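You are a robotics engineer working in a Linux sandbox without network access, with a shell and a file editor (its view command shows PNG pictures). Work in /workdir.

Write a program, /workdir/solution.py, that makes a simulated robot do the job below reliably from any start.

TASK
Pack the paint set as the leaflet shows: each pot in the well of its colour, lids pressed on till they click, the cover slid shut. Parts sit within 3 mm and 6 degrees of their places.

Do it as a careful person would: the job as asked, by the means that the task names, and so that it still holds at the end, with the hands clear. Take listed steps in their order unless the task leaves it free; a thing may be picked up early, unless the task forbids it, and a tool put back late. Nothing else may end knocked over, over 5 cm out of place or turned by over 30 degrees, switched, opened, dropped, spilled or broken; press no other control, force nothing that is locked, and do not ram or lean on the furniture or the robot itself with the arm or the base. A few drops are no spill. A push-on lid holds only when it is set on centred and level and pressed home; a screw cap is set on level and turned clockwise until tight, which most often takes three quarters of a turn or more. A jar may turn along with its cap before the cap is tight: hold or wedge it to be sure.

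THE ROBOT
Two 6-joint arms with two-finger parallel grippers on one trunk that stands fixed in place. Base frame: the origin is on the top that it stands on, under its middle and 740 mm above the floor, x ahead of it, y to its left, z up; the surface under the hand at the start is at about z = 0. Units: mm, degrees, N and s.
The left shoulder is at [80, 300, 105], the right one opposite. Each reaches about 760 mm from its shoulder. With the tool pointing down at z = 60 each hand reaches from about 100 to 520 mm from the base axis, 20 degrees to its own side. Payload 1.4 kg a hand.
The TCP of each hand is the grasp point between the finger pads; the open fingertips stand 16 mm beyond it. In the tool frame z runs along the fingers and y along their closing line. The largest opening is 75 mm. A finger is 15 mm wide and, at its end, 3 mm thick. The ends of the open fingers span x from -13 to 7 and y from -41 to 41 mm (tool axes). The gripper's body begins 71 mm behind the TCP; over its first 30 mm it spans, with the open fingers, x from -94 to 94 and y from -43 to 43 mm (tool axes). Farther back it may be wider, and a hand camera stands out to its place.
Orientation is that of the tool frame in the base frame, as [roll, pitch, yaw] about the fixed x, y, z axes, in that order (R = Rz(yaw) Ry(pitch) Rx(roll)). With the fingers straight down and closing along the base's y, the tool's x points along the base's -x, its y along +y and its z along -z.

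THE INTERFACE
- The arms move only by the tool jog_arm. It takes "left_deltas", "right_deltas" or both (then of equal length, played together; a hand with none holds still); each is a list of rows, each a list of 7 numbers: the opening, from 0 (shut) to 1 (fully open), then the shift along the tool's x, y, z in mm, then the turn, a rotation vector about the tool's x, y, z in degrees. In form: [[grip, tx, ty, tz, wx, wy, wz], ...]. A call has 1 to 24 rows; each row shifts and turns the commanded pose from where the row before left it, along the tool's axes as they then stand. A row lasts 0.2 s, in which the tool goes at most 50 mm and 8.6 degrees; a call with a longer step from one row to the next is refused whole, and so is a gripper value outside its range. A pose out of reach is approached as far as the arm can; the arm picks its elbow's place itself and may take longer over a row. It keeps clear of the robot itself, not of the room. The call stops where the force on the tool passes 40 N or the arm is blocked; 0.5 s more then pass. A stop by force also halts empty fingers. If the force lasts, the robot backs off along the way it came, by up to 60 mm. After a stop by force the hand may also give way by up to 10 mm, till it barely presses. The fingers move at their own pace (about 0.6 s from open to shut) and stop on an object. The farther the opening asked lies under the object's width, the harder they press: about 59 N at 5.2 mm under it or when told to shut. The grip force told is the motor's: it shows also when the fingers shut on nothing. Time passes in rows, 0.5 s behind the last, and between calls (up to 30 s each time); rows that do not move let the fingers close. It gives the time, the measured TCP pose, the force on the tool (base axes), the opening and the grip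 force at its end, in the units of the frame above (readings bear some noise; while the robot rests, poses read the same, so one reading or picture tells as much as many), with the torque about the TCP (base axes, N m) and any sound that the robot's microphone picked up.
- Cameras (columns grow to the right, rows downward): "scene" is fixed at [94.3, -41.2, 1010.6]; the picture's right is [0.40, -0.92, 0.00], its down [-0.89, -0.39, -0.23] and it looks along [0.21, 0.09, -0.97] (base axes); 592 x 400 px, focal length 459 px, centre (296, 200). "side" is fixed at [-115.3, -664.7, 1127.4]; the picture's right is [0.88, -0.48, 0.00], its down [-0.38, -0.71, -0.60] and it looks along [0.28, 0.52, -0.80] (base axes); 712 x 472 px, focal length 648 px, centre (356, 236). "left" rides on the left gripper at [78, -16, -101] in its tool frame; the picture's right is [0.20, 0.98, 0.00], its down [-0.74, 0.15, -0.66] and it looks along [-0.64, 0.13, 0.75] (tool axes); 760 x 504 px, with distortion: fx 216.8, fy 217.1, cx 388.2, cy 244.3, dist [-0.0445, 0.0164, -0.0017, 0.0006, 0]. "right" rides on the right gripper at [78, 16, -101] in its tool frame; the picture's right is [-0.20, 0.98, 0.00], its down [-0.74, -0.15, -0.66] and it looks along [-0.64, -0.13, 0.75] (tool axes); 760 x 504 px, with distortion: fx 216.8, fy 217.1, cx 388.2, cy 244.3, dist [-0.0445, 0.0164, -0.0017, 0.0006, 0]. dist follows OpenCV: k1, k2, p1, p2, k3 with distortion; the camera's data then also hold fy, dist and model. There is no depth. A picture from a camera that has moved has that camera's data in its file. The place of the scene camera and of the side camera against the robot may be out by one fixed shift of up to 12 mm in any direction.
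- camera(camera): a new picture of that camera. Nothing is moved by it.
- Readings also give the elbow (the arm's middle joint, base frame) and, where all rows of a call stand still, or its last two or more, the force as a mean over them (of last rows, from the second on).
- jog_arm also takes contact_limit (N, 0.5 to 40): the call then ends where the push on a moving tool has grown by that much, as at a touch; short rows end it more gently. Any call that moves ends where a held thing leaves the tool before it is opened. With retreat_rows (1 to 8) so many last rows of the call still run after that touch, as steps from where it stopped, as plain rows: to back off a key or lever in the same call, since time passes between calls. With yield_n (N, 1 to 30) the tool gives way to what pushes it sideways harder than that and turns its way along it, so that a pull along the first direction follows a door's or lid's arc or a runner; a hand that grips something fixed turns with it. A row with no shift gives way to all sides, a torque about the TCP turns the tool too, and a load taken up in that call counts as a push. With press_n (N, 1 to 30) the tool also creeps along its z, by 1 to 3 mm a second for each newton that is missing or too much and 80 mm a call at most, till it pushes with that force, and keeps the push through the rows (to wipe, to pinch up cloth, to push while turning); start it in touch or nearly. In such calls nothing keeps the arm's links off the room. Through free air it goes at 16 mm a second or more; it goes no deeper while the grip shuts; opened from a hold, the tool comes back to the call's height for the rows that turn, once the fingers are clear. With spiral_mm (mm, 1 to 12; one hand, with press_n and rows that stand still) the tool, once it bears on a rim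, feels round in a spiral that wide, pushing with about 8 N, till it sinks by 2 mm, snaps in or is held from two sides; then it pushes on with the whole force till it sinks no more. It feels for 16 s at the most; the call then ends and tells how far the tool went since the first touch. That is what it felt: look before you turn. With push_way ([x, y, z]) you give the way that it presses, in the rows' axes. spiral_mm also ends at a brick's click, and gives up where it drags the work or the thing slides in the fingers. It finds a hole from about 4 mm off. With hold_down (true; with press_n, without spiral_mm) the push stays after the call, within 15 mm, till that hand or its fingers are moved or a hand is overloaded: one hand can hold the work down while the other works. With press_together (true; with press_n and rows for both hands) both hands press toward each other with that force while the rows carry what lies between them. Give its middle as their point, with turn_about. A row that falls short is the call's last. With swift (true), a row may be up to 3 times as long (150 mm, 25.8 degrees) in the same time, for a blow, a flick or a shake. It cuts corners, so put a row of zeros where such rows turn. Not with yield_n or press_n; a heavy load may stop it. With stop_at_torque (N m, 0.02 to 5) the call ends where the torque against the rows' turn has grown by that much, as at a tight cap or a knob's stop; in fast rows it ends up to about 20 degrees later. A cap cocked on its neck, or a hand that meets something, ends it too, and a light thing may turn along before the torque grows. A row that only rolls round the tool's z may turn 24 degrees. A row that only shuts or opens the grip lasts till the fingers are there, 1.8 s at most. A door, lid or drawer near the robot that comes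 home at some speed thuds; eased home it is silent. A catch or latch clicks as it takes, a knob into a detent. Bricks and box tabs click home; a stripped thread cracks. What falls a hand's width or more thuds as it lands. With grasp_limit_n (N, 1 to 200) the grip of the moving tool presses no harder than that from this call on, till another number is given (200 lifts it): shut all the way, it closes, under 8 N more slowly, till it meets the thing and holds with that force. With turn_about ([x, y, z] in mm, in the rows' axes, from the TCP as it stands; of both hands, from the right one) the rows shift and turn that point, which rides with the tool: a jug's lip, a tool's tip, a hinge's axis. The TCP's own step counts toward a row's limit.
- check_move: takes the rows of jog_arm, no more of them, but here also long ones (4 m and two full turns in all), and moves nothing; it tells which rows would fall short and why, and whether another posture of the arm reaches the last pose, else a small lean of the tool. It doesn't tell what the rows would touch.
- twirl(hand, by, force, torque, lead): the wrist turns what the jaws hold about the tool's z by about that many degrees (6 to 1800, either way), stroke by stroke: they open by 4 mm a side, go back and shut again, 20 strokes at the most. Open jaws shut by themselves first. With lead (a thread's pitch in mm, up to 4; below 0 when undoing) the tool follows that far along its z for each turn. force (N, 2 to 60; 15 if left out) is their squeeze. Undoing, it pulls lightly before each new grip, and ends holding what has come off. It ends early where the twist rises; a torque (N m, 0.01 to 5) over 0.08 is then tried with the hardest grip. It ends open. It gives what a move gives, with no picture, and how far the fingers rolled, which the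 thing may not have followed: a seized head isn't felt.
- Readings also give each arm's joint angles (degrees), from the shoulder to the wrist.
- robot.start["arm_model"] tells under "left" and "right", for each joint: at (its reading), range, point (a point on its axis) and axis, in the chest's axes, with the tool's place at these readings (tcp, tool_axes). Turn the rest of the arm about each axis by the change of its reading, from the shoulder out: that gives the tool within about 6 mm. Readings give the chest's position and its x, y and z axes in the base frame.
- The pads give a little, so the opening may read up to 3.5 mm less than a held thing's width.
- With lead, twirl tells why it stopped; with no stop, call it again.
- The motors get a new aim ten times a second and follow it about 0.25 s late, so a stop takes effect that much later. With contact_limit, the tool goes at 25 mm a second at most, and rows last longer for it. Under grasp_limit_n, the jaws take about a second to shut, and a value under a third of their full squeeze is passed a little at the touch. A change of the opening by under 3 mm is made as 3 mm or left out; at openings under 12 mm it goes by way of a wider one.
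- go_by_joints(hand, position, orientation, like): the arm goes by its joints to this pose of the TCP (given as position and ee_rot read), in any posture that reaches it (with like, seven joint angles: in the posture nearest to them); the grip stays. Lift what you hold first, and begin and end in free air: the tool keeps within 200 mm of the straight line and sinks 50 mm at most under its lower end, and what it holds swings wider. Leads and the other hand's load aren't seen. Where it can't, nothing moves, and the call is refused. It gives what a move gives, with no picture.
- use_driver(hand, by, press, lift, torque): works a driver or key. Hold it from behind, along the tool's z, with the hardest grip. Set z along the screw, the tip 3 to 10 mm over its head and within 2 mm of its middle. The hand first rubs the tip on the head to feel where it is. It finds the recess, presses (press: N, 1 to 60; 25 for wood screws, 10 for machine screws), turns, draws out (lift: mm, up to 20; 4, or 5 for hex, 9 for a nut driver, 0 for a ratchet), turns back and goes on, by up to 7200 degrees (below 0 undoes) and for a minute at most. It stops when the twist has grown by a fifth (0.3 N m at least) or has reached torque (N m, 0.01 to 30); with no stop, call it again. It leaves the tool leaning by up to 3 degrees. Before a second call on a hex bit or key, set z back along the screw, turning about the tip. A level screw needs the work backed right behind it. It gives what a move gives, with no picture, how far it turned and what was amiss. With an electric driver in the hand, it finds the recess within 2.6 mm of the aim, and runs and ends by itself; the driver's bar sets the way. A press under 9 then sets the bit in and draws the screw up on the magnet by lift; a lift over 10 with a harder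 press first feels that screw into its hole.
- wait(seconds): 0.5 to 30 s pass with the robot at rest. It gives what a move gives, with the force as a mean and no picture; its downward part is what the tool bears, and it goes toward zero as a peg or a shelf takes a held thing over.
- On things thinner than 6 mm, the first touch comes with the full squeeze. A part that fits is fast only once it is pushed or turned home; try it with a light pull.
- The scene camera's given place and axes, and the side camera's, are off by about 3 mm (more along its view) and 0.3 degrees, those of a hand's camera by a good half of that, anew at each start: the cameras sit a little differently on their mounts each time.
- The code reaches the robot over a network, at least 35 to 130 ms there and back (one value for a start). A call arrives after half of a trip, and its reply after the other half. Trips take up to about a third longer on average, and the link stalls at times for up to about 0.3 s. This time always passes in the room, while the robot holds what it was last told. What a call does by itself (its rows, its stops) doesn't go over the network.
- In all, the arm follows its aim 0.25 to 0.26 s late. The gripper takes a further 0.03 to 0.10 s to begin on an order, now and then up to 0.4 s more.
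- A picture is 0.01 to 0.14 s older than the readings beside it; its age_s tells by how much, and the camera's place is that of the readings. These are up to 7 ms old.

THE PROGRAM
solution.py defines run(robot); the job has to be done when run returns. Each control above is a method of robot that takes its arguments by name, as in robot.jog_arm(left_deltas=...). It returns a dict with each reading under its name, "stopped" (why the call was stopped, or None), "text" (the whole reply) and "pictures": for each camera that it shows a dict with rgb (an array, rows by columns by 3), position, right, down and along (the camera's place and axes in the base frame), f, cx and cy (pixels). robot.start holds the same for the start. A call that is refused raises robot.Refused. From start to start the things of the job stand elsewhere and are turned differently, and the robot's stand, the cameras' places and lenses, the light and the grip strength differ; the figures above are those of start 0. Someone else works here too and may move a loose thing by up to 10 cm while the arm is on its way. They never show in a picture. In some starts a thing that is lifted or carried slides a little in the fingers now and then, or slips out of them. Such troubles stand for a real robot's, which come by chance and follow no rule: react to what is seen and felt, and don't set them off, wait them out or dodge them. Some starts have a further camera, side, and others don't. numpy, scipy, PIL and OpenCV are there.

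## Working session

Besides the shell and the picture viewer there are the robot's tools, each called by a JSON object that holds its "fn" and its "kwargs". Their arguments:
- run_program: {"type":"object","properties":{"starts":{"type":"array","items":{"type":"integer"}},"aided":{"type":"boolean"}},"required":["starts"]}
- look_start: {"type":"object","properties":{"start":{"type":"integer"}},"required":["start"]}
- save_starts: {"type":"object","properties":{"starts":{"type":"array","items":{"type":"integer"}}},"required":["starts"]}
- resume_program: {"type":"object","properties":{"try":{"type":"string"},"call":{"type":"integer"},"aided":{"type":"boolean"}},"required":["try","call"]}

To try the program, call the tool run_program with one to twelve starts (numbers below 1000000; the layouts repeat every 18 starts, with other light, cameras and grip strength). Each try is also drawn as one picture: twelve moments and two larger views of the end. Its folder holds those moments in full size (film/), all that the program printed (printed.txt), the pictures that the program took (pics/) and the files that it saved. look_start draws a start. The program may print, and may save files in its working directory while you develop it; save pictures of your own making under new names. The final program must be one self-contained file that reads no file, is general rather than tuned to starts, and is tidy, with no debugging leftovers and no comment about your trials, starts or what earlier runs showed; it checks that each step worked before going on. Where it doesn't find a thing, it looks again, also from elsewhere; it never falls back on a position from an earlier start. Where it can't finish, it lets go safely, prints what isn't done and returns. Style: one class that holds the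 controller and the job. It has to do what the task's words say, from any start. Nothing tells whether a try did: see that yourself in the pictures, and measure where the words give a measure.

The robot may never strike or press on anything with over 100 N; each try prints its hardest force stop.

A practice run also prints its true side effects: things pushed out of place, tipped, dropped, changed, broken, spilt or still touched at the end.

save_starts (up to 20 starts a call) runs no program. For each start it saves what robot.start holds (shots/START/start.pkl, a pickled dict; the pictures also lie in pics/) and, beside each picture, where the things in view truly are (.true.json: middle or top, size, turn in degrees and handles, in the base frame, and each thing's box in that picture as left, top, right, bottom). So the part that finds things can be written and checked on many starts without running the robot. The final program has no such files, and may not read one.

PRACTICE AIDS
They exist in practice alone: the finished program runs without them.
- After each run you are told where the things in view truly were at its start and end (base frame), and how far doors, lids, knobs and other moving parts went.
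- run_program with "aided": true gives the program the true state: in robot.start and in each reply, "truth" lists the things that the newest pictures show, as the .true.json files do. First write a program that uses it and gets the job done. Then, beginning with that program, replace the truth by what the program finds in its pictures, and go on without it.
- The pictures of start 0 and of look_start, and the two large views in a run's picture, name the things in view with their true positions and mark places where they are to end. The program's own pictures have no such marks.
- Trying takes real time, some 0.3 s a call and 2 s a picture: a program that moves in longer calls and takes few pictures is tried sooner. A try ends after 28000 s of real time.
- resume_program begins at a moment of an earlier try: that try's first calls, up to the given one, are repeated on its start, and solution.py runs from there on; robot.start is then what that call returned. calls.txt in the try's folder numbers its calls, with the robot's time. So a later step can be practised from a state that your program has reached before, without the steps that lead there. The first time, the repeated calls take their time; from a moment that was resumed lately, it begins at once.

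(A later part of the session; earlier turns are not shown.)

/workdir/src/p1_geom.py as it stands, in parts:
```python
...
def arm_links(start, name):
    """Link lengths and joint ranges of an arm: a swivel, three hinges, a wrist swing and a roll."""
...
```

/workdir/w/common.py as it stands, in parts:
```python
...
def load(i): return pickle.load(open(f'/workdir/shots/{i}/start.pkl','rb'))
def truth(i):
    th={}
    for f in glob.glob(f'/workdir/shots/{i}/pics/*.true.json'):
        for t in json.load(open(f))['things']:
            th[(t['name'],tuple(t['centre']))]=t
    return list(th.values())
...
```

```bash
cd /workdir; cat src/p4_robot.py
```

```text
# ---------------------------------------------------------------- the job

FRICTION = np.array([0.25, 0.8, 0.65, 0.5, 0.45, 0.5])  # degrees by which each joint trails its command
USUAL_OFFSETS, OFFSET_SPREAD = np.array([0, -0.9, 0.7, 0, 0, 0]), np.array([1.0, 0.4, 0.5, 3.0, 1.0, 3.0])
FULL_WIDTH = 75.0
CRUISE = 66.0  # height of a load's underside on the way
SLIDE = 168.0  # how far out of its home the cover is laid on the case
PALM = box((-62, 12), (-62, 62), (-95, -55), DARK)
SMALL = ("pot", "lid", "brush")
LEANS = (0, 6, 12, 18, 24, 30, 38)


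def thing_of(name, kind, shape, home, grips, squeeze):
    """A thing of the job; a grip is a point, a heading and the width between the fingers."""
    holds = np.array([hold_at(*grip[:4], lean) for grip in grips for lean in LEANS])
    return Record(name=name, kind=kind, shape=shape, home=home, holds=holds, leans=np.tile(LEANS, len(grips)),
                  widths=np.repeat([grip[4] for grip in grips], len(LEANS)), squeeze=squeeze,
                  pose=None, holder=None, seat=None)


def paint_set():
    """The parts in the leaflet's order, each with its home in the case."""
    long = divider_shape(87.6, [(x, 3.6) for x in SLOT_X], WOOD)
    short = divider_shape(57.55, [(BRUSH_Y, 7.5)], ORANGE)
    parts = [thing_of("long divider", "divider", long, at(0, SLOT_Y, FLOOR), [(-12, 0, 17, 0, 4), (12, 0, 17, 180, 4)], 200)]
    parts += [thing_of(f"short divider {k + 1}", "divider", short, at(x, 0, FLOOR, 90),
                       [(4, 0, 17, 0, 4), (8, 0, 17, 180, 4)], 200) for k, x in enumerate(SLOT_X)]
    parts += [thing_of(f"{name} pot", "pot", pot_shape(colour), at(x, WELL_Y, WELL_FLOOR), [(0, 0, 23, 0, 30)], 30)
              for x, (name, colour) in zip(WELL_X, PAINTS.items())]
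    parts += [thing_of("brush", "brush", brush_shape(), at(0, BRUSH_Y, 23), [(-20, 0, 8, 0, 12), (-21.5, 0, 8, 180, 12)], 30)]
    parts += [thing_of(f"lid of the {name} pot", "lid", lid_shape(), at(x, WELL_Y, WELL_FLOOR + 25), [(0, 0, 8.5, 0, 32)], 40)
              for x, name in zip(WELL_X, PAINTS)]
    parts += [thing_of("cover", "cover", cover_shape(), at(2, 0, SHELF), [(0, 0, 13, 180, 40), (0, 0, 13, 90, 12)], 200)]
    return parts


class Packer:
    """Controller of the two arms and the packing job."""

    def __init__(self, robot):
        self.robot, self.reply = robot, robot.start
        self.arms = [Record(name=name, links=arm_links(robot.start, name), command=read_pose(robot.start, name),
                            offsets=np.zeros(6), lens=None, width=FULL_WIDTH, load=None, in_hand=None,
                            calibrated=False)
                     for name in ("left", "right")]
        self.parts = paint_set()
        self.case = thing_of("case", "case", case_shape(), None, [(0, s * 61.5, 41, h, 7) for s in (-1, 1) for h in (0, 180)]
                             + [(-91.5, 0, 41, h, 7) for h in (-90, 90)], 200)
        self.rack = thing_of("rack", "rack", rack_shape(), None, [], 0)
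        for k, divider in enumerate(self.parts[:4]):
            divider.holder, divider.seat = self.rack, at(0, -35 * k, 3)
        self.fixtures, self.sightings = [], []

    # ------------------------------------------------------------ moving

    def read_angles(self, arm):
        return joint_angles(arm.links, read_pose(self.reply, arm.name))

    def angles(self, arm):
        read = self.read_angles(arm)
        return read + arm.offsets + sag(read)

    def tool(self, arm):
        return tool_pose(arm.links, self.angles(arm))

    def opening(self, arm):
        return self.reply[arm.name + "_grip_width"]

    def drive(self, arm, path, **options):
        """Sends joint angles, a row for each; tells whether the arm went all the way unhindered."""
        before, rows = arm.command, []
        path = np.asarray(path) - arm.offsets
        for pose in tool_pose(arm.links, path - sag(path)):
            step = six_of(inv(before) @ pose)
            count = int(max(np.linalg.norm(step[:3]) / 48, np.linalg.norm(step[3:]) / 8.3)) + 1
            marks = before @ motion(np.outer(np.arange(count + 1) / count, step))
            rows += [[arm.width / FULL_WIDTH, *six] for six in six_of(inv(marks[:-1]) @ marks[1:]).tolist()]
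            before = pose
        arm.command = before
        for first in range(0, len(rows), 24):
            self.reply = self.robot.jog_arm(**{arm.name + "_deltas": rows[first:first + 24]}, **options)
            if self.reply["stopped"] or "out of reach" in self.reply["text"]:
                arm.command = read_pose(self.reply, arm.name)
                return False
        return True

    def follow(self, arm, poses):
        """Takes the tool through poses, with each joint's command led by its friction."""
        path = joint_angles(arm.links, np.asarray(poses))
        if not (room(arm.links, path - arm.offsets) > 0).all():
            raise RuntimeError("a place is out of reach")
        steps = np.diff(np.vstack([self.angles(arm), path]), axis=0)
        return self.drive(arm, path + FRICTION * np.clip(steps / 0.02, -1, 1))

    def glide(self, arm, *goals, pace=15.0):
        """Goes straight from one tool pose to the next, about pace mm a row."""
        start, poses = self.tool(arm), []
        for goal in goals:
            step = six_of(inv(start) @ goal)
            count = int(max(np.linalg.norm(step[:3]) / pace, np.linalg.norm(step[3:]) / (0.35 * pace))) + 2
            poses += list(start @ motion(np.outer(np.sin(np.arange(1, count + 1) / count * np.pi / 2), step)))
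            start = goal
        return self.follow(arm, poses)

    def travel(self, arm, goal):
        """Goes to a tool pose by a way that clears everything on the table."""
        start, solids = self.tool(arm), self.obstacles()
        balls = hand_balls(arm.width if arm.load is None else self.opening(arm))
        if arm.load is not None:
            points = apply(arm.in_hand, arm.load.shape.edges[::6, :3])
            balls = np.vstack([balls, np.column_stack([points, np.full(len(points), 2.0)])])
        best = (-np.inf, None)
        for height, dip in ((0, 0), (15, 0), (0, 50), (25, 50), (0, 120), (25, 120), (50, 200), (0, 300), (90, 300)):
            poses = arc(arm.links, start, goal, np.linspace(0, 1, 41), height, dip)
            free = (clearance(apply(poses, balls[:, :3]), solids, 60) - balls[:, 3]).min(1)
            spare = room(arm.links, joint_angles(arm.links, poses))
            value = min(free.min() - min(10, free[0] - 1, free[-1] - 1), 10 * (spare.min() - min(4, spare[0], spare[-1])))
            best = max(best, (value, poses), key=lambda entry: entry[0])
            if value >= 0:
                break
        if best[0] < -6:
            raise RuntimeError("no free way leads there")
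        steps = six_of(inv(best[1][:-1]) @ best[1][1:])
        count = int(max(np.linalg.norm(steps[:, :3], axis=1).sum() / 26, np.linalg.norm(steps[:, 3:], axis=1).sum() / 5.2)) + 2
        marks = np.interp((1 - np.cos(np.arange(1, count + 1) / count * np.pi)) / 2, (0, 1), (0, 40))
        whole = np.minimum(marks.astype(int), 39)
        if not self.follow(arm, best[1][whole] @ motion(steps[whole] * (marks - whole)[:, None])):
            raise RuntimeError(f"the {arm.name} arm was stopped on its way")

    def set_fingers(self, arm, width, **options):
        arm.width = width
        self.reply = self.robot.jog_arm(**{arm.name + "_deltas": [[width / FULL_WIDTH] + [0.0] * 6]}, **options)

    def park(self, arm):
        """Draws an idle arm in over its own side of the table."""
        goal = hold_at(arm.links.base[0] + 170, arm.links.base[1], 150, 0, 25)
        if gap(self.tool(arm), goal) > 30:
            self.travel(arm, goal)

    # ------------------------------------------------------------ what stands where

    def place_of(self, thing):
        return thing.holder.pose @ thing.seat if thing.holder else thing.pose

    def shape(self, thing):
        """A thing's shape with all that it holds."""
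        return joined(thing.shape, [(part.shape, part.seat) for part in self.parts if part.holder is thing])

    def obstacles(self, *ignored):
        """Solids of the fixtures and of the things on the table."""
        ignored += tuple(arm.load for arm in self.arms)
        things = [t for t in [self.case, self.rack] + self.parts if self.place_of(t) is not None
                  and not any(other is t or other and other is t.holder for other in ignored)]
        return self.fixtures + [s for t in things for s in moved(self.place_of(t), t.shape.solids)]

    # ------------------------------------------------------------ looking

    def look(self, arm):
        picture = self.robot.camera(camera=arm.name)["pictures"][arm.name]
        tool = self.tool(arm)
        view = view_of(picture, tool @ arm.lens, moved(tool, finger_shape(self.opening(arm)).solids + [PALM]))
        view.tool, view.arm, view.angles = tool, arm, self.read_angles(arm)
        view.load = [] if arm.load is None else moved(tool @ arm.in_hand, arm.load.shape.solids)
        return view

    def spot(self, view, thing, error):
        """Measures a thing that stands within about error mm of where it is believed; None if it is not seen there."""
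        shape, slant = self.shape(thing), 0.7 if view.arm.calibrated else 3.0
        spread = spread_of(error, error, min(error, 6 * slant), slant, slant, 0.3 * error * bool(shape.period))
        if thing.kind in SMALL:
            thing.pose, spread[2, 2] = levelled(thing.pose), 0.8 ** 2
        blockers = view.load + [s for s in self.obstacles(thing) if s.colour != OTHER]
        starts = [None] + ([fit_colours(view, shape, thing.pose, spread, blockers)[0]] if error > 4 else [])
        fit = max((fit_edges(view, shape, thing.pose, spread, blockers, start) for start in starts), key=lambda f: f.score)
        if fit.count < (150 if thing is self.case else 30) or fit.share < (0.68 if thing is self.case else 0.55):
            return None
        thing.pose = fit.pose
        if thing.kind in ("case", "cover", "rack") and np.trace(fit.spread[3:, 3:]) < 0.1:
            self.sightings.append(Record(arm=self.arms.index(view.arm), thing=thing.name, angles=view.angles,
                                         seen=inv(view.tool) @ fit.pose))
        return fit

    def seek(self, view, thing, error):
        """Measures a thing, and searches round its place if it has been moved."""
        if self.spot(view, thing, error):
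            return True
        before = thing.pose
        near = lambda points: np.linalg.norm(points[:, :2] - before[:2, 3], axis=1) < 140
        for score, thing.pose in find(view, self.shape(thing), near, 3):
            if score > 0.6 and self.spot(view, thing, 8):
                return True
        thing.pose = before
        return False

    def calibrate_camera(self, arm):
        """Finds where the hand's camera truly sits from how it sees the fingers."""
        pose, spread = np.eye(4), spread_of(1.6, 1.6, 2.0, 0.05, 0.05, 0.05)
        for width in (50.0, FULL_WIDTH):
            self.set_fingers(arm, width)
            picture = self.robot.camera(camera=arm.name)["pictures"][arm.name]
            view = view_of(picture, inv(read_pose(self.reply, arm.name)) @ camera_pose(picture))
            fit = fit_edges(view, finger_shape(self.opening(arm)), pose, spread)
            pose, spread = fit.pose, fit.spread
        arm.lens = inv(pose) @ view.pose

    def calibrate_joints(self):
        """Finds the joints' offsets from all sightings: things stand level on the table and seldom move."""
        sightings = sorted(self.sightings, key=lambda s: s.thing)
        owner, seen = np.array([s.arm for s in sightings]), np.array([s.seen for s in sightings])
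        angles = np.array([s.angles + sag(s.angles) for s in sightings])
        same = np.array([a.thing == b.thing for a, b in zip(sightings, sightings[1:])], bool)

        def misfit(offsets):
            tools = [tool_pose(arm.links, angles + part) for arm, part in zip(self.arms, offsets.reshape(2, 6))]
            poses = np.where(owner[:, None, None], tools[1], tools[0]) @ seen
            steps = six_of(inv(poses[:-1]) @ poses[1:])[same][:, [0, 1, 5]] / (1.5, 1.5, 0.35)
            level = np.column_stack([poses[:, 2, 3], np.degrees(poses[:, :2, 2]) / 0.3])
            return np.concatenate([steps.ravel(), level.ravel(), ((offsets.reshape(2, 6) - USUAL_OFFSETS) / OFFSET_SPREAD).ravel()])

        offsets = np.concatenate([arm.offsets for arm in self.arms])
        for loss in ("soft_l1", "cauchy"):
            offsets = least_squares(misfit, offsets, loss=loss, f_scale=1.5).x
        for arm, part in zip(self.arms, offsets.reshape(2, 6)):
            arm.offsets = part

    def calibrate(self, arm):
        """Looks at the case from several postures to learn how the arm's readings are off."""
        self.calibrate_camera(arm)
        found = 0
        for short, heading, lean, height in ((230, 0, 30, 150), (110, 45, 15, 130), (20, 85, 10, 115), (0, 0, 30, 130),
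                                             (20, -85, 10, 115), (110, -45, 15, 130), (70, 0, 0, 115)):
            distance = np.linalg.norm(self.case.pose[:2, 3] - arm.links.base)
            radius = np.clip(distance - short, 150, 350 + 3 * lean)
            goal = at(*arm.links.base, 0, bearing(arm.links, self.case.pose)) @ hold_at(radius, 0, height, heading, lean)
            if self.merits(arm, goal[None], FULL_WIDTH + 30, self.obstacles(), 0)[0] > 0:
                self.travel(arm, goal)
                self.case.pose = levelled(self.case.pose)
                found += self.seek(self.look(arm), self.case, 14)
        if found < 3:
            raise RuntimeError(f"the {arm.name} hand's camera does not find the case")
        self.calibrate_joints()
        arm.calibrated = True
        last = self.sightings[-1]
        self.case.pose = levelled(tool_pose(arm.links, last.angles + arm.offsets + sag(last.angles)) @ last.seen)

    # ------------------------------------------------------------ planning

    def merits(self, arm, tools, width, solids, lift):
        """How comfortably an arm takes tool poses, lifts from them and clears solids: up to 1, below 0 if it cannot."""
        spare = np.minimum(*[room(arm.links, joint_angles(arm.links, raised(tools, z))) for z in (0, lift)])
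        merit = np.clip((spare - 5) / 15, -1, 1)
        balls, fit = hand_balls(width), merit > 0
        if solids and fit.any():
            free = (clearance(apply(tools[fit], balls[:, :3]), solids, 55) - balls[:, 3] * np.where(balls[:, 3] > 15, 1.2, 1)).min(-1)
            merit[fit] = np.minimum(merit[fit], np.clip((free - 0.5) / 4, -1, 1))
        return merit

    def stances(self, thing, pose, yaws):
        """The poses of a thing that look alike, given the turns that a round one may take."""
        turns = {0: yaws, 180: (0, 180), 360: (0,)}[thing.shape.period]
        return pose @ turn(2, np.array(turns, float))

    def plan(self, thing):
        """Chooses the arm, the hold and the thing's stance at both ends."""
        source = self.place_of(thing)
        sources = self.stances(thing, levelled(source, source[2, 3]), np.arange(0, 360, 15))
        homes = self.stances(thing, thing.home, (0, 180, 15, -15, 165, 195))
        best = (0, None)
        for arm in self.arms:
            take = self.merits(arm, sources[:, None] @ thing.holds, thing.widths.max() + 16, self.obstacles(thing), CRUISE)
            put = np.min([self.merits(arm, (self.case.pose @ at(x) @ homes)[:, None] @ thing.holds, thing.widths.max() + 7, self.obstacles(thing), CRUISE - thing.home[2, 3])
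                          for x in ((0, SLIDE) if thing.kind == "cover" else (0,))], 0)
            twist = np.abs(wrap(yaw_of(sources[:, None] @ thing.holds @ DOWN) - bearing(arm.links, source)))
            take = np.where(take > 0, take * (1 - twist / 900), take)
            value = np.minimum(take.max(0), put.max(0)) * (1 - np.abs(thing.leans - 8) / 120)
            k = value.argmax()
            plan = Record(arm=arm, hold=thing.holds[k], width=thing.widths[k], source=sources[take[:, k].argmax()], home=homes[put[:, k].argmax()])
            best = max(best, (value[k], plan), key=lambda entry: entry[0])
        if best[1] is None:
            raise RuntimeError(f"no arm can bring the {thing.name} to its place")
        return best[1]

    # ------------------------------------------------------------ handling

    def pick(self, plan, thing):
        arm, hold = plan.arm, plan.hold
        if thing.holder:
            thing.seat = thing.seat @ turn(2, 180 * round(yaw_of(inv(self.place_of(thing)) @ plan.source) / 180))
        thing.pose, arm.width = plan.source, plan.width + 22
        self.travel(arm, raised(plan.source @ hold, CRUISE))
        if not self.seek(self.look(arm), thing.holder or thing, 10):
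            raise RuntimeError(f"the {thing.name} is not where it was")
        self.glide(arm, raised(self.place_of(thing) @ hold, 12))
        if not self.spot(self.look(arm), thing.holder or thing, 2.5):
            raise RuntimeError(f"the {thing.name} is not seen from close by")
        self.glide(arm, self.place_of(thing) @ hold, pace=6)
        offset = inv(self.tool(arm)) @ self.place_of(thing) @ hold
        self.set_fingers(arm, 0, grasp_limit_n=thing.squeeze)
        if not plan.width - 4 < self.opening(arm) < plan.width + 3:
            raise RuntimeError(f"the fingers missed the {thing.name}")
        thing.holder = None
        arm.load = thing
        arm.in_hand = arm.taken = motion(six_of(offset) * (1, 0, 1, 0, 1, 0)) @ inv(hold)
        self.glide(arm, raised(self.tool(arm), 12), raised(self.tool(arm), CRUISE), pace=18)
        self.watch_load(self.look(arm))

    def watch_load(self, view, blockers=()):
        """Measures how the load sits in the fingers."""
        arm = view.arm
        firm, slid = [fit_edges(view, arm.load.shape, view.tool @ arm.taken,
                                spread_at(arm.taken, spread_of(shift, 0.4, shift, 0.3, swing, 0.25)), blockers)
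                      for shift, swing in ((0.6, 0.25), (3.0, 4.0))]
        fit = slid if slid.score > firm.score + 12 else firm
        arm.in_hand = inv(view.tool) @ fit.pose
        if fit is slid:
            arm.taken = arm.in_hand
        view.load = moved(fit.pose, arm.load.shape.solids)
        return fit

    def watch(self, arm, error=3):
        """Measures the load and the case in one picture, and gives the load's pose in the case."""
        view = self.look(arm)
        if not self.seek(view, self.case, error):
            raise RuntimeError("the case is not seen")
        self.watch_load(view, moved(self.case.pose, self.shape(self.case).solids))
        return self.load_in_case(arm)

    def load_in_case(self, arm):
        return inv(self.case.pose) @ self.tool(arm) @ arm.in_hand

    def aim(self, arm, place):
        """The tool pose that has the load at a pose in the case."""
        return self.case.pose @ place @ inv(arm.in_hand)

    def wiggle(self, arm, place, along, across, twist):
        """Feels round a pose in the case; the soft arm turns these sizes into light pushes."""
        phase, size = np.arange(1, 25) * np.pi / 3, np.interp(np.arange(24), (0, 3, 20, 23), (0.5, 1, 1, 0))
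        ways = at(along * size * np.cos(phase), across * size * np.sin(phase), 0, twist * size * np.sin(1.25 * phase + 1))
        self.follow(arm, self.aim(arm, place @ ways))

    def relax(self, arm):
        """Takes the push off the arm by commanding it to where it is."""
        self.drive(arm, [self.angles(arm)])

    def release(self, arm, height):
        self.relax(arm)
        self.set_fingers(arm, max(12, self.opening(arm) + 8))
        arm.load = None
        self.glide(arm, raised(self.tool(arm), height))
```

```bash
cd /workdir; cat w/dev2.py; cat w/exp10.py; cat w/exp13.py; cat w/exp15.py; cat w/mk.sh; cat w/lib.py; cat w/s1.py; cat w/ed.py
```

```text
import pickle,traceback,time,zlib,base64
np.set_printoptions(suppress=True,precision=1,linewidth=200)
LOG=[];MOVES=[];STATES={};CUR=Record(n=0,view=None)
_fit_edges=fit_edges
def fit_edges(view,shape,pose,spread,blockers=(),start=None):
    f=_fit_edges(view,shape,pose,spread,blockers,start)
    LOG.append(dict(n=CUR.n,pose=view.pose,tool=getattr(view,'tool',None),w=getattr(view,'w',None),shape=shape,prior=pose,spread=spread,blockers=blockers,start=start,fit=f))
    return f
class Tap:
    def __init__(s,r): s.r=r; s.start=r.start; s.Refused=r.Refused
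    def __getattr__(s,k):
        def f(**kw):
            CUR.n+=1; r=getattr(s.r,k)(**kw)
            if r.get('stopped') or 'out of reach' in r['text'] or r.get('heard'):
                print('  !!',CUR.n,k,r.get('stopped'),r.get('heard'),[l for l in r['text'].split('\n') if 'out of reach' in l])
            return r
        return f
class Dev(Packer):
    def drive(s,arm,path,**o):
        r=Packer.drive(s,arm,path,**o); MOVES.append(dict(n=CUR.n,h=arm.name,cmd=arm.command,ok=r,o=o,r={k:v for k,v in s.reply.items() if k not in('pictures','truth')})); return r
    def mark(s,tag):
        d={k:v for k,v in s.__dict__.items() if k!='robot'}; d['reply']={k:v for k,v in s.reply.items() if k not in('pictures','truth')}
        STATES[CUR.n]=zlib.compress(pickle.dumps(d)); print('# mark',CUR.n,tag)
    def look(s,arm):
        v=Packer.look(s,arm); v.w=s.opening(arm); return v
    def spot(s,view,thing,error):
        b=thing.pose; f=Packer.spot(s,view,thing,error); g=LOG[-1]['fit']
        if f is None or thing is not s.case or np.abs(six_of(inv(b)@g.pose)).max()>3: print(f'  {CUR.n} spot',thing.name,'OK' if f else 'FAIL',g.count,round(g.share,2),six_of(inv(b)@g.pose),'z',g.pose[2,3].round(1))
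        return f
    def watch_load(s,view,blockers=()):
        b=view.arm.taken; f=Packer.watch_load(s,view,blockers); s.lastload=(f.count,round(float(f.share),2),six_of(inv(b)@view.arm.in_hand),'slid %.0f'%(LOG[-1]['fit'].score-LOG[-2]['fit'].score),six_of(inv(view.tool@b)@LOG[-1]['fit'].pose))
        if not len(blockers): print(f'  {CUR.n} load',*s.lastload,'w',s.opening(view.arm))
        return f
    def watch(s,arm,*a):
        p=Packer.watch(s,arm,*a); print(f'  {CUR.n} watch',six_of(inv(s.home)@p),'| load',*s.lastload); return p
    def true_survey(s):
        T={}
        for t in s.robot.start['truth']: T.setdefault(t['name'],[]).append(at(*t['centre'][:2],t['foot_top_z'][0],t['yaw']))
        s.case.pose=T['paint case'][0]; P=s.parts; s.rack.pose=levelled(T['long divider'][0])
        v=view_of(s.robot.start['pictures']['scene'],camera_pose(s.robot.start['pictures']['scene'])); v2=view_of(s.robot.start['pictures']['side'],camera_pose(s.robot.start['pictures']['side']))
        from scipy.optimize import linear_sum_assignment
        g=grid(np.arange(-18,19,3),np.arange(-18,19,3),[25])
        M=np.array([[sum((labels_at(w,apply(q,g))==p.shape.colour).sum() for w in(v,v2)) for q in T['paint pot']] for p in P[4:8]])
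        for i,j in zip(*linear_sum_assignment(-M)): P[4+i].pose=T['paint pot'][j]
        P[8].pose=T['chunky brush'][0]; P[13].pose=T['sliding cover'][0]
        for p,q in zip(P[9:13],T['pot lid']): p.pose=q
        s.fixtures=moved(at(5),[drum(50,0,70,OTHER),drum(24,0,900,OTHER)])
def run(robot):
    t0=time.time()
    if 'STATE' in globals():
        s=Dev.__new__(Dev); s.__dict__.update(pickle.loads(zlib.decompress(base64.b64decode(STATE[1])))); s.robot=Tap(robot); CUR.n=STATE[0]; s.resumed=True
    else: s=Dev(Tap(robot)); s.resumed=False
    try: main(s)
    except Exception: traceback.print_exc()
    finally:
        pickle.dump(dict(log=LOG,moves=MOVES,states=STATES,sightings=s.sightings,arms=[(a.offsets,a.lens) for a in s.arms]),open('log.pkl','wb')); print('real',time.time()-t0)
def main(s):
    if not s.resumed:
        s.true_survey()
        for arm in s.arms:
            s.calibrate(arm); print(arm.name,arm.offsets,arm.mount[:3,3]); s.park(arm)
    else:
        for a,b in zip(s.parts,paint_set()): a.__dict__.update({k:v for k,v in b.__dict__.items() if k not in('pose','holder','seat')})
    for thing in s.parts[:13]:
        if thing.holder is s.case: continue
        s.mark(thing.name)
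        try: plan=s.plan(thing)
        except RuntimeError as e: print(e); continue
        arm=plan.arm; home=s.home=plan.home
        print('==',thing.name,arm.name,'lean',tilt_of(plan.hold@DOWN).round(),'home yaw',yaw_of(home).round())
        for o in s.arms:
            if o is not arm: s.park(o)
        s.pick(plan,thing)
        z=home[2,3]; up=lambda h,yaw=0: raised(home@turn(2,yaw),h-z)
        F=lambda: (s.reply[arm.name+'_force'],six_of(inv(home)@s.load_in_case(arm)))
        if thing.kind=='divider':
            tw=14 if thing is s.parts[0] else 20
            tw=max((tw,-tw),key=lambda t:room(arm.links,joint_angles(arm.links,s.aim(arm,up(CRUISE,t)))))
            s.travel(arm,s.aim(arm,up(CRUISE,tw))); s.watch(arm,6)
            s.glide(arm,s.aim(arm,up(57,tw)),s.aim(arm,up(37,tw)),s.aim(arm,up(37)),pace=10); s.watch(arm)
            s.glide(arm,s.aim(arm,up(33)),s.aim(arm,up(23)),pace=4); print('  read',*F())
            for a in (4,6,9):
                if s.load_in_case(arm)[2,3]<25.5: break
                s.wiggle(arm,up(22),0,a,.3*a); print('   wig',a,*F())
            s.glide(arm,s.aim(arm,up(z-4)),pace=5); print('  home',*F())
            if s.load_in_case(arm)[2,3]>z+1: s.wiggle(arm,up(z-4),3,3,0); print('   wig',*F())
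            p=s.watch(arm)
            if p[2,3]>z+3: raise RuntimeError('stuck')
        else:
            touch={'pot':10,'brush':21,'lid':39}[thing.kind]
            s.travel(arm,s.aim(arm,up(CRUISE))); s.watch(arm,6)
            s.glide(arm,s.aim(arm,up(touch+6))); s.watch(arm); s.mark('above')
            s.glide(arm,s.aim(arm,up(z-3)),pace=4); print('  read',*F()); p=s.watch(arm)
            if thing.kind!='brush' and p[2,3]>z+1.5: s.wiggle(arm,up(z-3),4,4,0); p=s.watch(arm)
            if thing.kind=='lid':
                for d in(12,24,36,48):
                    s.glide(arm,s.aim(arm,up(z-d)),pace=20); print('  press',d,*F())
                    if 'click' in s.reply['text']: break
                s.watch(arm)
        s.release(arm,CRUISE-z)
        v=s.look(arm); thing.holder,thing.seat=s.case,home; s.spot(v,s.case,4); thing.holder=None
        f=fit_edges(v,thing.shape,s.case.pose@home,spread_of(2,2,2,2,2,1),moved(s.case.pose,s.shape(s.case).solids)); print('  RESULT',f.count,round(f.share,2),six_of(inv(s.case.pose@home)@f.pose))
        thing.holder=s.case
    s.mark('end')
def main(s):
    for a,b in zip(s.parts,paint_set()):
        a.__dict__.update({k:v for k,v in b.__dict__.items() if k not in('pose','holder','seat')})
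        if a.holder is s.case: a.seat[2,3]=a.home[2,3]
    for arm in s.arms:
        if not hasattr(arm,'lens'): s.calibrate_camera(arm); print(arm.lens[:3,3])
    s.fixtures=moved(at(5),[drum(50,0,70,OTHER),drum(32,0,900,OTHER)])
    for k,thing in enumerate(s.parts[9:]):
        if thing.holder is s.case: continue
        s.mark(thing.name)
        try: plan=s.plan(thing)
        except RuntimeError as e: print(e); continue
        arm=plan.arm; home=s.home=plan.home
        print('==',thing.name,arm.name,'lean',tilt_of(plan.hold@DOWN).round(),'home yaw',yaw_of(home).round(),plan.width)
        for o in s.arms:
            if o is not arm: s.park(o)
        try: s.pick(plan,thing)
        except RuntimeError as e: print(e); continue
        z=home[2,3]; up=lambda h,yaw=0: raised(home@turn(2,yaw),h-z)
        F=lambda: (s.reply[arm.name+'_force'],six_of(inv(home)@s.load_in_case(arm)))
        if thing.kind=='lid':
            d=at(*[(0,0),(2,0),(0,2.5),(-3,0)][k])
            s.travel(arm,s.aim(arm,up(CRUISE))); s.watch(arm,6)
            s.glide(arm,s.aim(arm,up(44))); s.watch(arm)
            pot=s.parts[4+k]; v=s.look(arm); pot.holder=None
            f=fit_edges(v,pot.shape,s.case.pose@pot.seat,spread_of(.7,.7,.3,.3,.3,0),v.load+moved(s.case.pose,s.shape(s.case).solids)); pot.holder=s.case
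            print('  pot',f.count,round(f.share,2),six_of(inv(s.case.pose@pot.seat)@f.pose)); s.mark('above')
            s.glide(arm,s.aim(arm,up(z+2)@d),pace=4); print('  read',*F()); p=s.watch(arm)
            way=s.tool(arm)[2,:3]*-1
            s.reply=s.robot.jog_arm(**{arm.name+'_deltas':[[0.]*7]*3},press_n=24,spiral_mm=4,push_way=way.tolist())
            arm.command=read_pose(s.reply,arm.name)
            print('  spiral',*F(),[l for l in s.reply['text'].split('\n') if not l.startswith(('left_','right_','chest'))]); s.watch(arm)
            s.release(arm,CRUISE-z)
            v=s.look(arm); thing.holder,thing.seat=s.case,home; s.spot(v,s.case,4); thing.holder=None
            f=fit_edges(v,thing.shape,s.case.pose@home,spread_of(2,2,2,2,2,1),moved(s.case.pose,s.shape(s.case).solids)); print('  RESULT',f.count,round(f.share,2),six_of(inv(s.case.pose@home)@f.pose))
            thing.holder=s.case
        else:
            out=lambda x,h,dip=0: at(x+2,0,SHELF+h)@turn(1,-dip)@inv(at(2,0,SHELF))@home
            F=lambda: (s.reply[arm.name+'_force'],six_of(s.load_in_case(arm)@inv(home)@at(2,0,SHELF))-(2,0,SHELF,0,0,0))
            s.home=at(2,0,SHELF)@turn(2,yaw_of(home))
            s.travel(arm,s.aim(arm,out(SLIDE,22))); s.watch(arm,6)
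            s.glide(arm,s.aim(arm,out(SLIDE,9,1))); s.watch(arm); s.mark('cover above')
            s.glide(arm,s.aim(arm,out(SLIDE,0,1)),pace=4); print('  read',*F()); s.watch(arm); print('  seen',*F())
            for x,h,dip in((145,.4,.5),(110,.4,0),(60,.4,0),(20,.4,0),(0,.4,0),(-8,.4,0)):
                b=s.case.pose; s.glide(arm,s.aim(arm,out(x,h,dip)),pace=6); print('  read',x,*F()); s.watch(arm,8); print('  seen',*F(),'case',six_of(inv(b)@s.case.pose))
            s.release(arm,40)
    s.mark('end')
def main(s):
    arm=s.arms[0]; Dev.watch=Packer.watch
    for k,tilt in((0,13),(1,-13),(2,13),(3,-13),(3,13)):
        home=s.home=at(WELL_X[k],WELL_Y,29,0); z=29
        up=lambda h,x=0,t=0: raised(home,h-z)@at(x)@turn(1,t)
        F=lambda: (six_of(inv(home)@s.load_in_case(arm)),s.reply[arm.name+'_force'])
        s.travel(arm,s.aim(arm,up(CRUISE))); s.watch(arm,6); g=np.sign(tilt)
        for d in((0,0),(1.5,0),(-1.5,0),(0,1.5),(0,-2)):
            D=at(*d)
            s.glide(arm,s.aim(arm,D@up(48,3*g,tilt))); s.watch(arm); a=F()[0][:3]
            s.glide(arm,*[s.aim(arm,D@up(h,x*g,t*tilt)) for x,h,t in((4,37,1),(-3,36,1),(-2,32,.55),(0,27,0))],pace=4); print('pot',k,'tilt',tilt,'off',d,a,'on',*F())
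            s.glide(arm,s.aim(arm,up(56)),pace=8)
        s.glide(arm,s.aim(arm,up(CRUISE)))
#!/bin/sh
# mk.sh exp.py [run call]
cd /workdir; cat src/p[0-9]*.py w/dev2.py w/$1 > solution.py
if [ -n "$2" ]; then python - "$2" "$3" >> solution.py <<'P'
import sys,glob,pickle,base64
r=glob.glob('/workdir/runs/'+sys.argv[1]+'*')[0]; n=int(sys.argv[2])
print('STATE=(%d,%r)'%(n,base64.b64encode(pickle.load(open(r+'/log.pkl','rb'))['states'][n])))
P
fi
python -c "import ast;ast.parse(open('/workdir/solution.py').read())"
import glob
for _f in sorted(glob.glob('/workdir/src/p[0-3]*.py')): exec(compile(open(_f).read(),_f,'exec'))
from common import load,truth,save,pic,montage,crop,scatter,pickle
import time,sys
np.set_printoptions(suppress=True,linewidth=200,precision=2)
PAL=np.array([(128,128,128),(255,255,255),(0,0,0),(220,180,130),(90,55,30),(255,120,0),(230,0,0),(255,240,0),(0,200,0),(0,60,255),(170,0,220),(0,220,220),(60,0,60)],np.uint8)
def overlay(view,items,s=2,box=None,flip=True,rgb=None,gamma=1):
    im=np.clip(view.rgb if rgb is None else rgb,0,255); im=(255*(im/255.)**gamma).astype(np.uint8); P=[]
    for it in items:
        pts,_=visible_edges(view,it[0],it[1],it[2] if len(it)>2 else ()); P.append(project(view,apply(it[1],pts))[0])
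    if box is None: box=(0,0,*view.size)
    elif np.isscalar(box):
        c=np.clip((np.vstack(P).min(0)+np.vstack(P).max(0))/2 if len(np.vstack(P)) else view.size/2,box/2,view.size-box/2).astype(int); box=(c[0]-box//2,c[1]-box//2,c[0]+box//2,c[1]+box//2)
    im=cv2.resize(im[box[1]:box[3],box[0]:box[2]],None,fx=s,fy=s,interpolation=cv2.INTER_CUBIC)
    for u,col in zip(P,[(255,0,255),(0,255,255),(0,255,0),(255,0,0)]*9):
        for a in u-box[:2]: cv2.circle(im,tuple((((a+.5)*s-.5)*16).round().astype(int)),14,col,-1,cv2.LINE_AA,4)
    return np.ascontiguousarray(im[::-1,::-1]) if flip else im
def tpose(t): return at(t['centre'][0],t['centre'][1],t['foot_top_z'][0],t['yaw'])
import os
if os.path.exists('/workdir/w/m.png'): os.remove('/workdir/w/m.png')
def labels_at(v,p): return colours_at(v,p)[0]
from lib import *
exec(open('/workdir/src/p4_robot.py').read())
ims=[]
for i in (map(int,sys.argv[1:]) if sys.argv[1:] else range(18)):
    st=load(i); T=truth(i); p=st['pictures']['scene']; v=view_of(p,camera_pose(p)); t0=time.time()
    links=[arm_links(st,h) for h in('left','right')]
    B=stand_solids([l.base for l in links])+[s for l,h in zip(links,('left','right')) for s in arm_solids(joint_frames(l,joint_angles(l,read_pose(st,h))))]
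    P=paint_set(); rack=joined(rack_shape(),[(d.shape,at(0,-35*k,3)) for k,d in enumerate(P[:4])]); out=[]; items=[]
    def go(name,tn,shape):
        f=find(v,shape,B,lambda p:np.ones(len(p),bool))
        if not f: out.append(name+':-'); return None
        sc,pose=f[0]; c=min([t for t in T if t['name']==tn],key=lambda t:gap(tpose(t),pose)); e=gap(tpose(c),pose); a=abs((yaw_of(pose)-c['yaw']+shape.period/2)%shape.period-shape.period/2) if shape.period else 0
        nxt=[s for s,q in f if gap(q,pose)>25 or (shape.period==360 and abs(wrap(yaw_of(q)-yaw_of(pose)))>30)]
        out.append('%s:%.2f%s'%(name,sc,'' if e<22 and a<6 else '!BAD(%d,%d)'%(e,a))+('/%.2f'%nxt[0] if nxt and name!='lid' else ''))
        if sc>.6: B.extend(moved(pose,shape.solids)); items.append((shape,pose))
        return pose
    r=go('rack','long divider',rack); r=at(300,r[1,3]) if abs(r[0,3]-300)<25 else tpose([t for t in T if t['name']=='long divider'][0]); r[2,3]=0
    L=leaflet_shape(); lp,sc=fit_colours(v,L,r@at(222,-250),spread_of(25,45,0,0,0,3),B); f=fit_edges(v,L,lp,spread_of(6,6,4,.5,.5,1),B); out.append('leaf %.2f %.2f %s'%(sc,f.share,six_of(inv(r)@f.pose)[[0,1,5]].round())); items.append((L,f.pose))
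    B+=moved(r,bench_solids())+moved(f.pose,L.solids)
    go('case','paint case',case_shape()); go('cover','sliding cover',cover_shape()); go('brush','chunky brush',brush_shape())
    for k in range(4): go('pot','paint pot',P[4+k].shape)
    for k in range(5): go('lid','pot lid',P[9].shape)
    print(i,' '.join(out),'%.1fs'%(time.time()-t0)); ims.append(overlay(v,items,1,None,False))
montage(ims[:9],'m.png',3,1,False)
def sub(f,*pairs):
    f='/workdir/'+f; s=open(f).read()
    for a,b in zip(pairs[::2],pairs[1::2]):
        assert s.count(a)==1,(s.count(a),a); s=s.replace(a,b)
    open(f,'w').write(s)
def between(f,a,b,new):
    f='/workdir/'+f; s=open(f).read(); i=s.index(a); j=s.index(b,i) if b else len(s)
    open(f,'w').write(s[:i]+new+s[j:])
```

```bash
cd /workdir; cat w/common.py; ls; ls runs | tail -30; ls shots
```

```text
import cv2, numpy as np, pickle, json, glob
def load(i): return pickle.load(open(f'/workdir/shots/{i}/start.pkl','rb'))
def truth(i):
    th={}
    for f in glob.glob(f'/workdir/shots/{i}/pics/*.true.json'):
        for t in json.load(open(f))['things']:
            th[(t['name'],tuple(t['centre']))]=t
    return list(th.values())
def proj(p,X):
    X=np.asarray(X,float); d=X-np.asarray(p['position'])
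    x=d@np.asarray(p['right']); y=d@np.asarray(p['down']); z=d@np.asarray(p['along'])
    x=x/z;y=y/z
    if 'dist' in p:
        k1,k2,p1,p2,k3=p['dist']; r2=x*x+y*y; g=1+k1*r2+k2*r2*r2+k3*r2**3
        x,y=x*g+2*p1*x*y+p2*(r2+2*x*x), y*g+p1*(r2+2*y*y)+2*p2*x*y
    return np.stack([p['f']*x+p['cx'],p.get('fy',p['f'])*y+p['cy']],-1)
def planeview(p,O,U,V,w,h,s):
    u,v=np.meshgrid((np.arange(int(w*s))+.5)/s,(np.arange(int(h*s))+.5)/s)
    X=np.asarray(O,float)+u[...,None]*np.asarray(U,float)+v[...,None]*np.asarray(V,float)
    q=proj(p,X).astype(np.float32)
    return cv2.remap(p['rgb'],q[...,0],q[...,1],cv2.INTER_CUBIC)
def save(n,rgb): cv2.imwrite(n,rgb[...,::-1])
def pic(path):
    p=json.load(open(path+'.json')); p['rgb']=cv2.imread(path+'.png')[...,::-1].copy()
    for k in('position','right','down','along'): p[k]=np.array(p[k],float)
    return p
def montage(paths,out,cols=2,s=1.0,flip=True):
    ims=[]
    for f in paths:
        a=cv2.imread(f) if isinstance(f,str) else f[...,::-1]
        if flip: a=a[::-1,::-1]
        a=cv2.resize(a,None,fx=s,fy=s,interpolation=cv2.INTER_CUBIC if s>=1 else cv2.INTER_AREA)
        if isinstance(f,str): cv2.putText(a,f.split('/')[-1][:-4],(4,16),0,.55,(255,0,255),2)
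        ims.append(a)
    H=max(i.shape[0] for i in ims);W=max(i.shape[1] for i in ims)
    ims=[np.pad(i,((0,H-i.shape[0]),(0,W-i.shape[1]),(0,0))) for i in ims]
    while len(ims)%cols: ims.append(np.zeros_like(ims[0]))
    cv2.imwrite(out,np.vstack([np.hstack(ims[j:j+cols]) for j in range(0,len(ims),cols)]))
def crop(f,box,s,flip=True,gamma=1.0):
    a=cv2.imread(f) if isinstance(f,str) else f[...,::-1]
    if flip: a=a[::-1,::-1]
    x0,y0,x1,y1=box
    a=cv2.resize(a[y0:y1,x0:x1],None,fx=s,fy=s,interpolation=cv2.INTER_CUBIC)[...,::-1]
    return (255*(a/255.)**gamma).astype(np.uint8)
def scatter(x,y,c,xr,yr,xs,ys,size=(480,400)):
    im=np.full((size[1],size[0],3),30,np.uint8)
    X=lambda v:(v-xr[0])/(xr[1]-xr[0])*size[0]; Y=lambda v:size[1]-(v-yr[0])/(yr[1]-yr[0])*size[1]
    for v in np.arange(np.ceil(xr[0]/xs)*xs,xr[1],xs): cv2.line(im,(int(X(v)),0),(int(X(v)),size[1]),(70,70,70)); cv2.putText(im,'%g'%round(v,3),(int(X(v)),size[1]-3),0,.35,(255,255,255))
    for v in np.arange(np.ceil(yr[0]/ys)*ys,yr[1],ys): cv2.line(im,(0,int(Y(v))),(size[0],int(Y(v))),(70,70,70)); cv2.putText(im,'%g'%round(v,3),(0,int(Y(v))),0,.35,(255,255,255))
    a=X(np.asarray(x)).astype(int);b=Y(np.asarray(y)).astype(int); ok=(a>=0)&(a<size[0]-1)&(b>=0)&(b<size[1]-1)
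    c=np.broadcast_to(c,(len(a),3))
    for i in(0,1):
        for j in(0,1): im[b[ok]+i,a[ok]+j]=c[ok]
    return im
pics
runs
shots
solution.py
src
start0
w
002_start7
003_start0
004_start11
004_start16
004_start7
004_start8
005_start12
006_start15
006_start3
006_start5
006_start9
007_start0
008_start0
009_start0
010_start0
011_start0
012_start0
013_start0
014_start18
014_start19
014_start22
015_start0
016_start0
017_start0
018_start0
019_start9
020_start9
021_start9
0
1
10
11
12
13
14
15
16
17
2
3
4
5
6
7
8
9
```

View /workdir/start0/pics/000_scene.png

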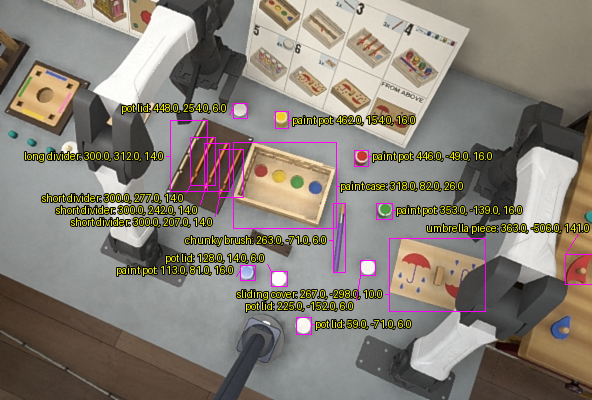

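View /workdir/start0/pics/000_side.png

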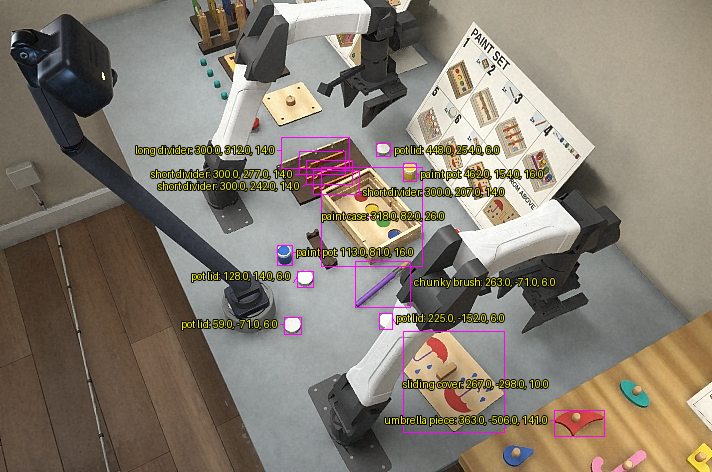

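```bash
cd /workdir/w; cat > lay.py <<'E'
from lib import *
for i in range(18):
    T=truth(i); st=load(i)
    g=lambda n:[t for t in T if t['name']==n]
    f=lambda t,y=False:'(%d,%d%s)'%(t['centre'][0],t['centre'][1],',%d°'%t['yaw'] if y else '')
    print(i,'rack',f(g('long divider')[0]),'case',f(g('paint case')[0],1),'cover',f(g('sliding cover')[0],1),'brush',f(g('chunky brush')[0],1),'pots',*[f(t) for t in g('paint pot')],'lids',*[f(t) for t in g('pot lid')])
print([ (k,v) for k,v in load(0).items() if k not in('pictures','arm_model','text')])
l=arm_links(load(0),'left'); print(l)
E
python lay.py; ls; grep -n "" ../runs/021_start9/calls.txt | head -20
```

```text
0 rack (300,312) case (318,82,-85°) cover (267,-298,-83°) brush (263,-71,15°) pots (446,-49) (462,154) (353,-139) (113,81) lids (448,254) (59,-71) (225,-152) (128,14)
1 rack (300,112) case (405,-131,-76°) cover (182,-515,-66°) brush (260,-144,112°) pots (198,-289) (472,-283) (471,-453) (119,-156) lids (278,-290) (145,-223) (515,-372) (363,-367)
2 rack (300,212) case (321,-56,92°) cover (385,-420,124°) brush (171,-170,-44°) pots (207,-370) (481,-31) (472,-117) (300,-259) lids (433,80) (98,-26) (438,-261) (439,-178)
3 rack (300,312) case (353,33,-12°) cover (271,-346,-3°) brush (147,190,-109°) pots (205,-143) (550,-218) (202,-70) (93,-64) lids (244,-198) (397,-121) (327,-139) (420,-197)
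4 rack (300,312) case (391,25,-154°) cover (306,-292,93°) brush (91,177,-168°) pots (430,-252) (54,-138) (122,-63) (453,-126) lids (70,130) (379,-154) (214,-128) (212,-65)
5 rack (300,212) case (392,-42,7°) cover (310,-429,-7°) brush (126,-43,-123°) pots (230,-191) (411,-167) (307,-171) (303,-263) lids (240,-1) (403,80) (182,-257) (464,-284)
6 rack (300,-38) case (288,-302,-91°) cover (265,-677,-13°) brush (245,-469,-3°) pots (479,-265) (147,-170) (404,-336) (473,-417) lids (131,-420) (415,-223) (558,-533) (311,-541)
7 rack (300,-88) case (296,-389,-88°) cover (231,-741,9°) brush (411,-374,92°) pots (415,-632) (470,-435) (193,-473) (296,-558) lids (476,-271) (78,-573) (479,-369) (433,-522)
8 rack (300,212) case (286,-56,-101°) cover (428,-420,-74°) brush (468,-132,95°) pots (102,-99) (412,-121) (417,4) (195,-209) lids (374,-207) (114,-205) (291,-296) (365,-267)
9 rack (300,212) case (293,-87,-91°) cover (243,-443,-177°) brush (449,78,-76°) pots (111,-25) (324,-258) (397,-219) (153,44) lids (409,-120) (58,-153) (455,-291) (134,-124)
10 rack (300,212) case (365,-35,-104°) cover (328,-345,-85°) brush (130,-40,-175°) pots (413,-212) (244,-96) (136,68) (268,-207) lids (172,-267) (7,-112) (382,-484) (209,-194)
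11 rack (300,112) case (308,-130,-92°) cover (152,-463,-3°) brush (314,-285,29°) pots (199,-341) (429,-27) (418,-216) (310,-464) lids (442,-140) (130,-189) (123,-2) (428,-440)
12 rack (300,312) case (298,76,-84°) cover (337,-264,-111°) brush (473,148,-85°) pots (480,-97) (142,193) (52,110) (90,-102) lids (101,13) (402,-104) (210,-92) (413,-21)
13 rack (300,312) case (349,104,-179°) cover (327,-338,-29°) brush (351,-129,73°) pots (213,-137) (241,0) (487,-91) (74,-83) lids (175,166) (197,-76) (477,14) (439,-175)
14 rack (300,12) case (296,-247,-89°) cover (386,-612,-77°) brush (118,-127,-112°) pots (123,-526) (424,-176) (131,-401) (245,-391) lids (141,-306) (132,-184) (329,-436) (409,-268)
15 rack (300,312) case (369,61,-179°) cover (376,-296,-4°) brush (96,-105,-108°) pots (188,-103) (406,-110) (225,-162) (231,-40) lids (154,145) (223,-221) (462,-117) (286,-173)
16 rack (300,212) case (299,-30,-88°) cover (310,-410,-93°) brush (449,95,-61°) pots (110,86) (492,-379) (480,-66) (184,-347) lids (239,-240) (295,-200) (427,-195) (363,-266)
17 rack (300,-88) case (341,-384,106°) cover (239,-727,-158°) brush (64,-544,-74°) pots (268,-525) (481,-396) (557,-545) (212,-458) lids (141,-395) (471,-272) (216,-584) (444,-548)
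[('stopped', None), ('clock', 0.0), ('left_position', [397.5, 294.8, 116.1]), ('left_ee_rot', [-179.4, -0.5, 180.0]), ('left_force', [-0.6, -1.3, -0.8]), ('left_wrist_torque', [0.0, -0.02, 0.0]), ('left_grip_width', 75.0), ('left_gripper_force', 0.1), ('left_joint angles', [0.5, 25.0, 0.0, 76.1, 79.4, 89.4, 0.5]), ('left_elbow', [191.0, 299.1, 344.1]), ('right_position', [398.6, -294.5, 120.7]), ('right_ee_rot', [179.3, -1.2, 179.9]), ('right_force', [0.0, 0.3, 0.1]), ('right_wrist_torque', [0.04, -0.01, 0.0]), ('right_grip_width', 75.0), ('right_gripper_force', 0.0), ('right_joint angles', [0.5, 26.0, 0.0, 73.7, 81.4, 89.3, 0.6]), ('right_elbow', [196.0, -299.0, 342.0]), ('chest position', [0.0, 0.1, 105.1]), ('chest axes', [[1.0, 0.0, 0.0], [0.0, 1.0, 0.0], [0.0, 0.0, 1.0]])]
namespace(base=array([ 60. , 300.1]), shoulder=(np.float64(20.00099997500125), np.float64(105.1)), upper=np.float64(264.05173735463285), fore=np.float64(252.28105358904776), drop=np.float64(73.97809277834268), crank=array([ -44.01,   -0.05, -166.31]), limits=array([[-173.  ,  148.  ],
       [-178.01,   27.99],
       [ -11.75,  161.25],
       [-164.24,   11.76],
       [ -88.  ,   88.  ],
       [-118.  ,  118.  ]]))
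D7.pkl
a5.py
a6.py
a7.py
a8.py
b1.py
b2.py
b3.py
b4.py
b5.py
c1.py
common.py
dev.py
dev2.py
e1.py
e2.py
ed.py
exp10.py
exp11.py
exp12.py
exp13.py
exp14.py
exp15.py
exp16.py
exp2.py
exp3.py
exp4.py
exp5.py
exp6.py
exp7.py
exp8.py
exp9.py
f1.py
f1.txt
f10.py
f2.py
f3.py
f4.py
f5.py
f6.py
f7.py
f8.py
f9.py
fit.py
g1.py
g2.py
h0.png
h1.png
h10.png
h7.png
k1.py
kin.pkl
kin.py
l1.py
l2.py
l3.py
lay.py
lib.py
m1.png
m1.py
m2.py
mk.sh
pf.py
pf2.py
r.png
s1.py
sc0.png
sc1.png
sc2.png
show.py
t1.py
t2.py
t3.py
t4.py
t5.py
t6.py
tab.py
v1.py
views.pkl
views2.pkl
views3.pkl
1:1 3.5 s jog_arm
2:2 5.7 s jog_arm
3:3 6.6 s jog_arm
4:4 6.7 s check_move
5:5 6.8 s check_move
6:6 6.9 s check_move
7:7 6.9 s check_move
8:8 7.0 s check_move
9:9 7.1 s check_move
10:10 7.2 s check_move
11:11 7.2 s check_move
12:12 7.3 s check_move
13:13 7.4 s check_move
14:14 7.5 s check_move
15:15 7.5 s check_move
16:16 7.6 s check_move
17:17 7.7 s check_move
18:18 7.7 s check_move
19:19 7.8 s check_move
20:20 7.9 s check_move
```

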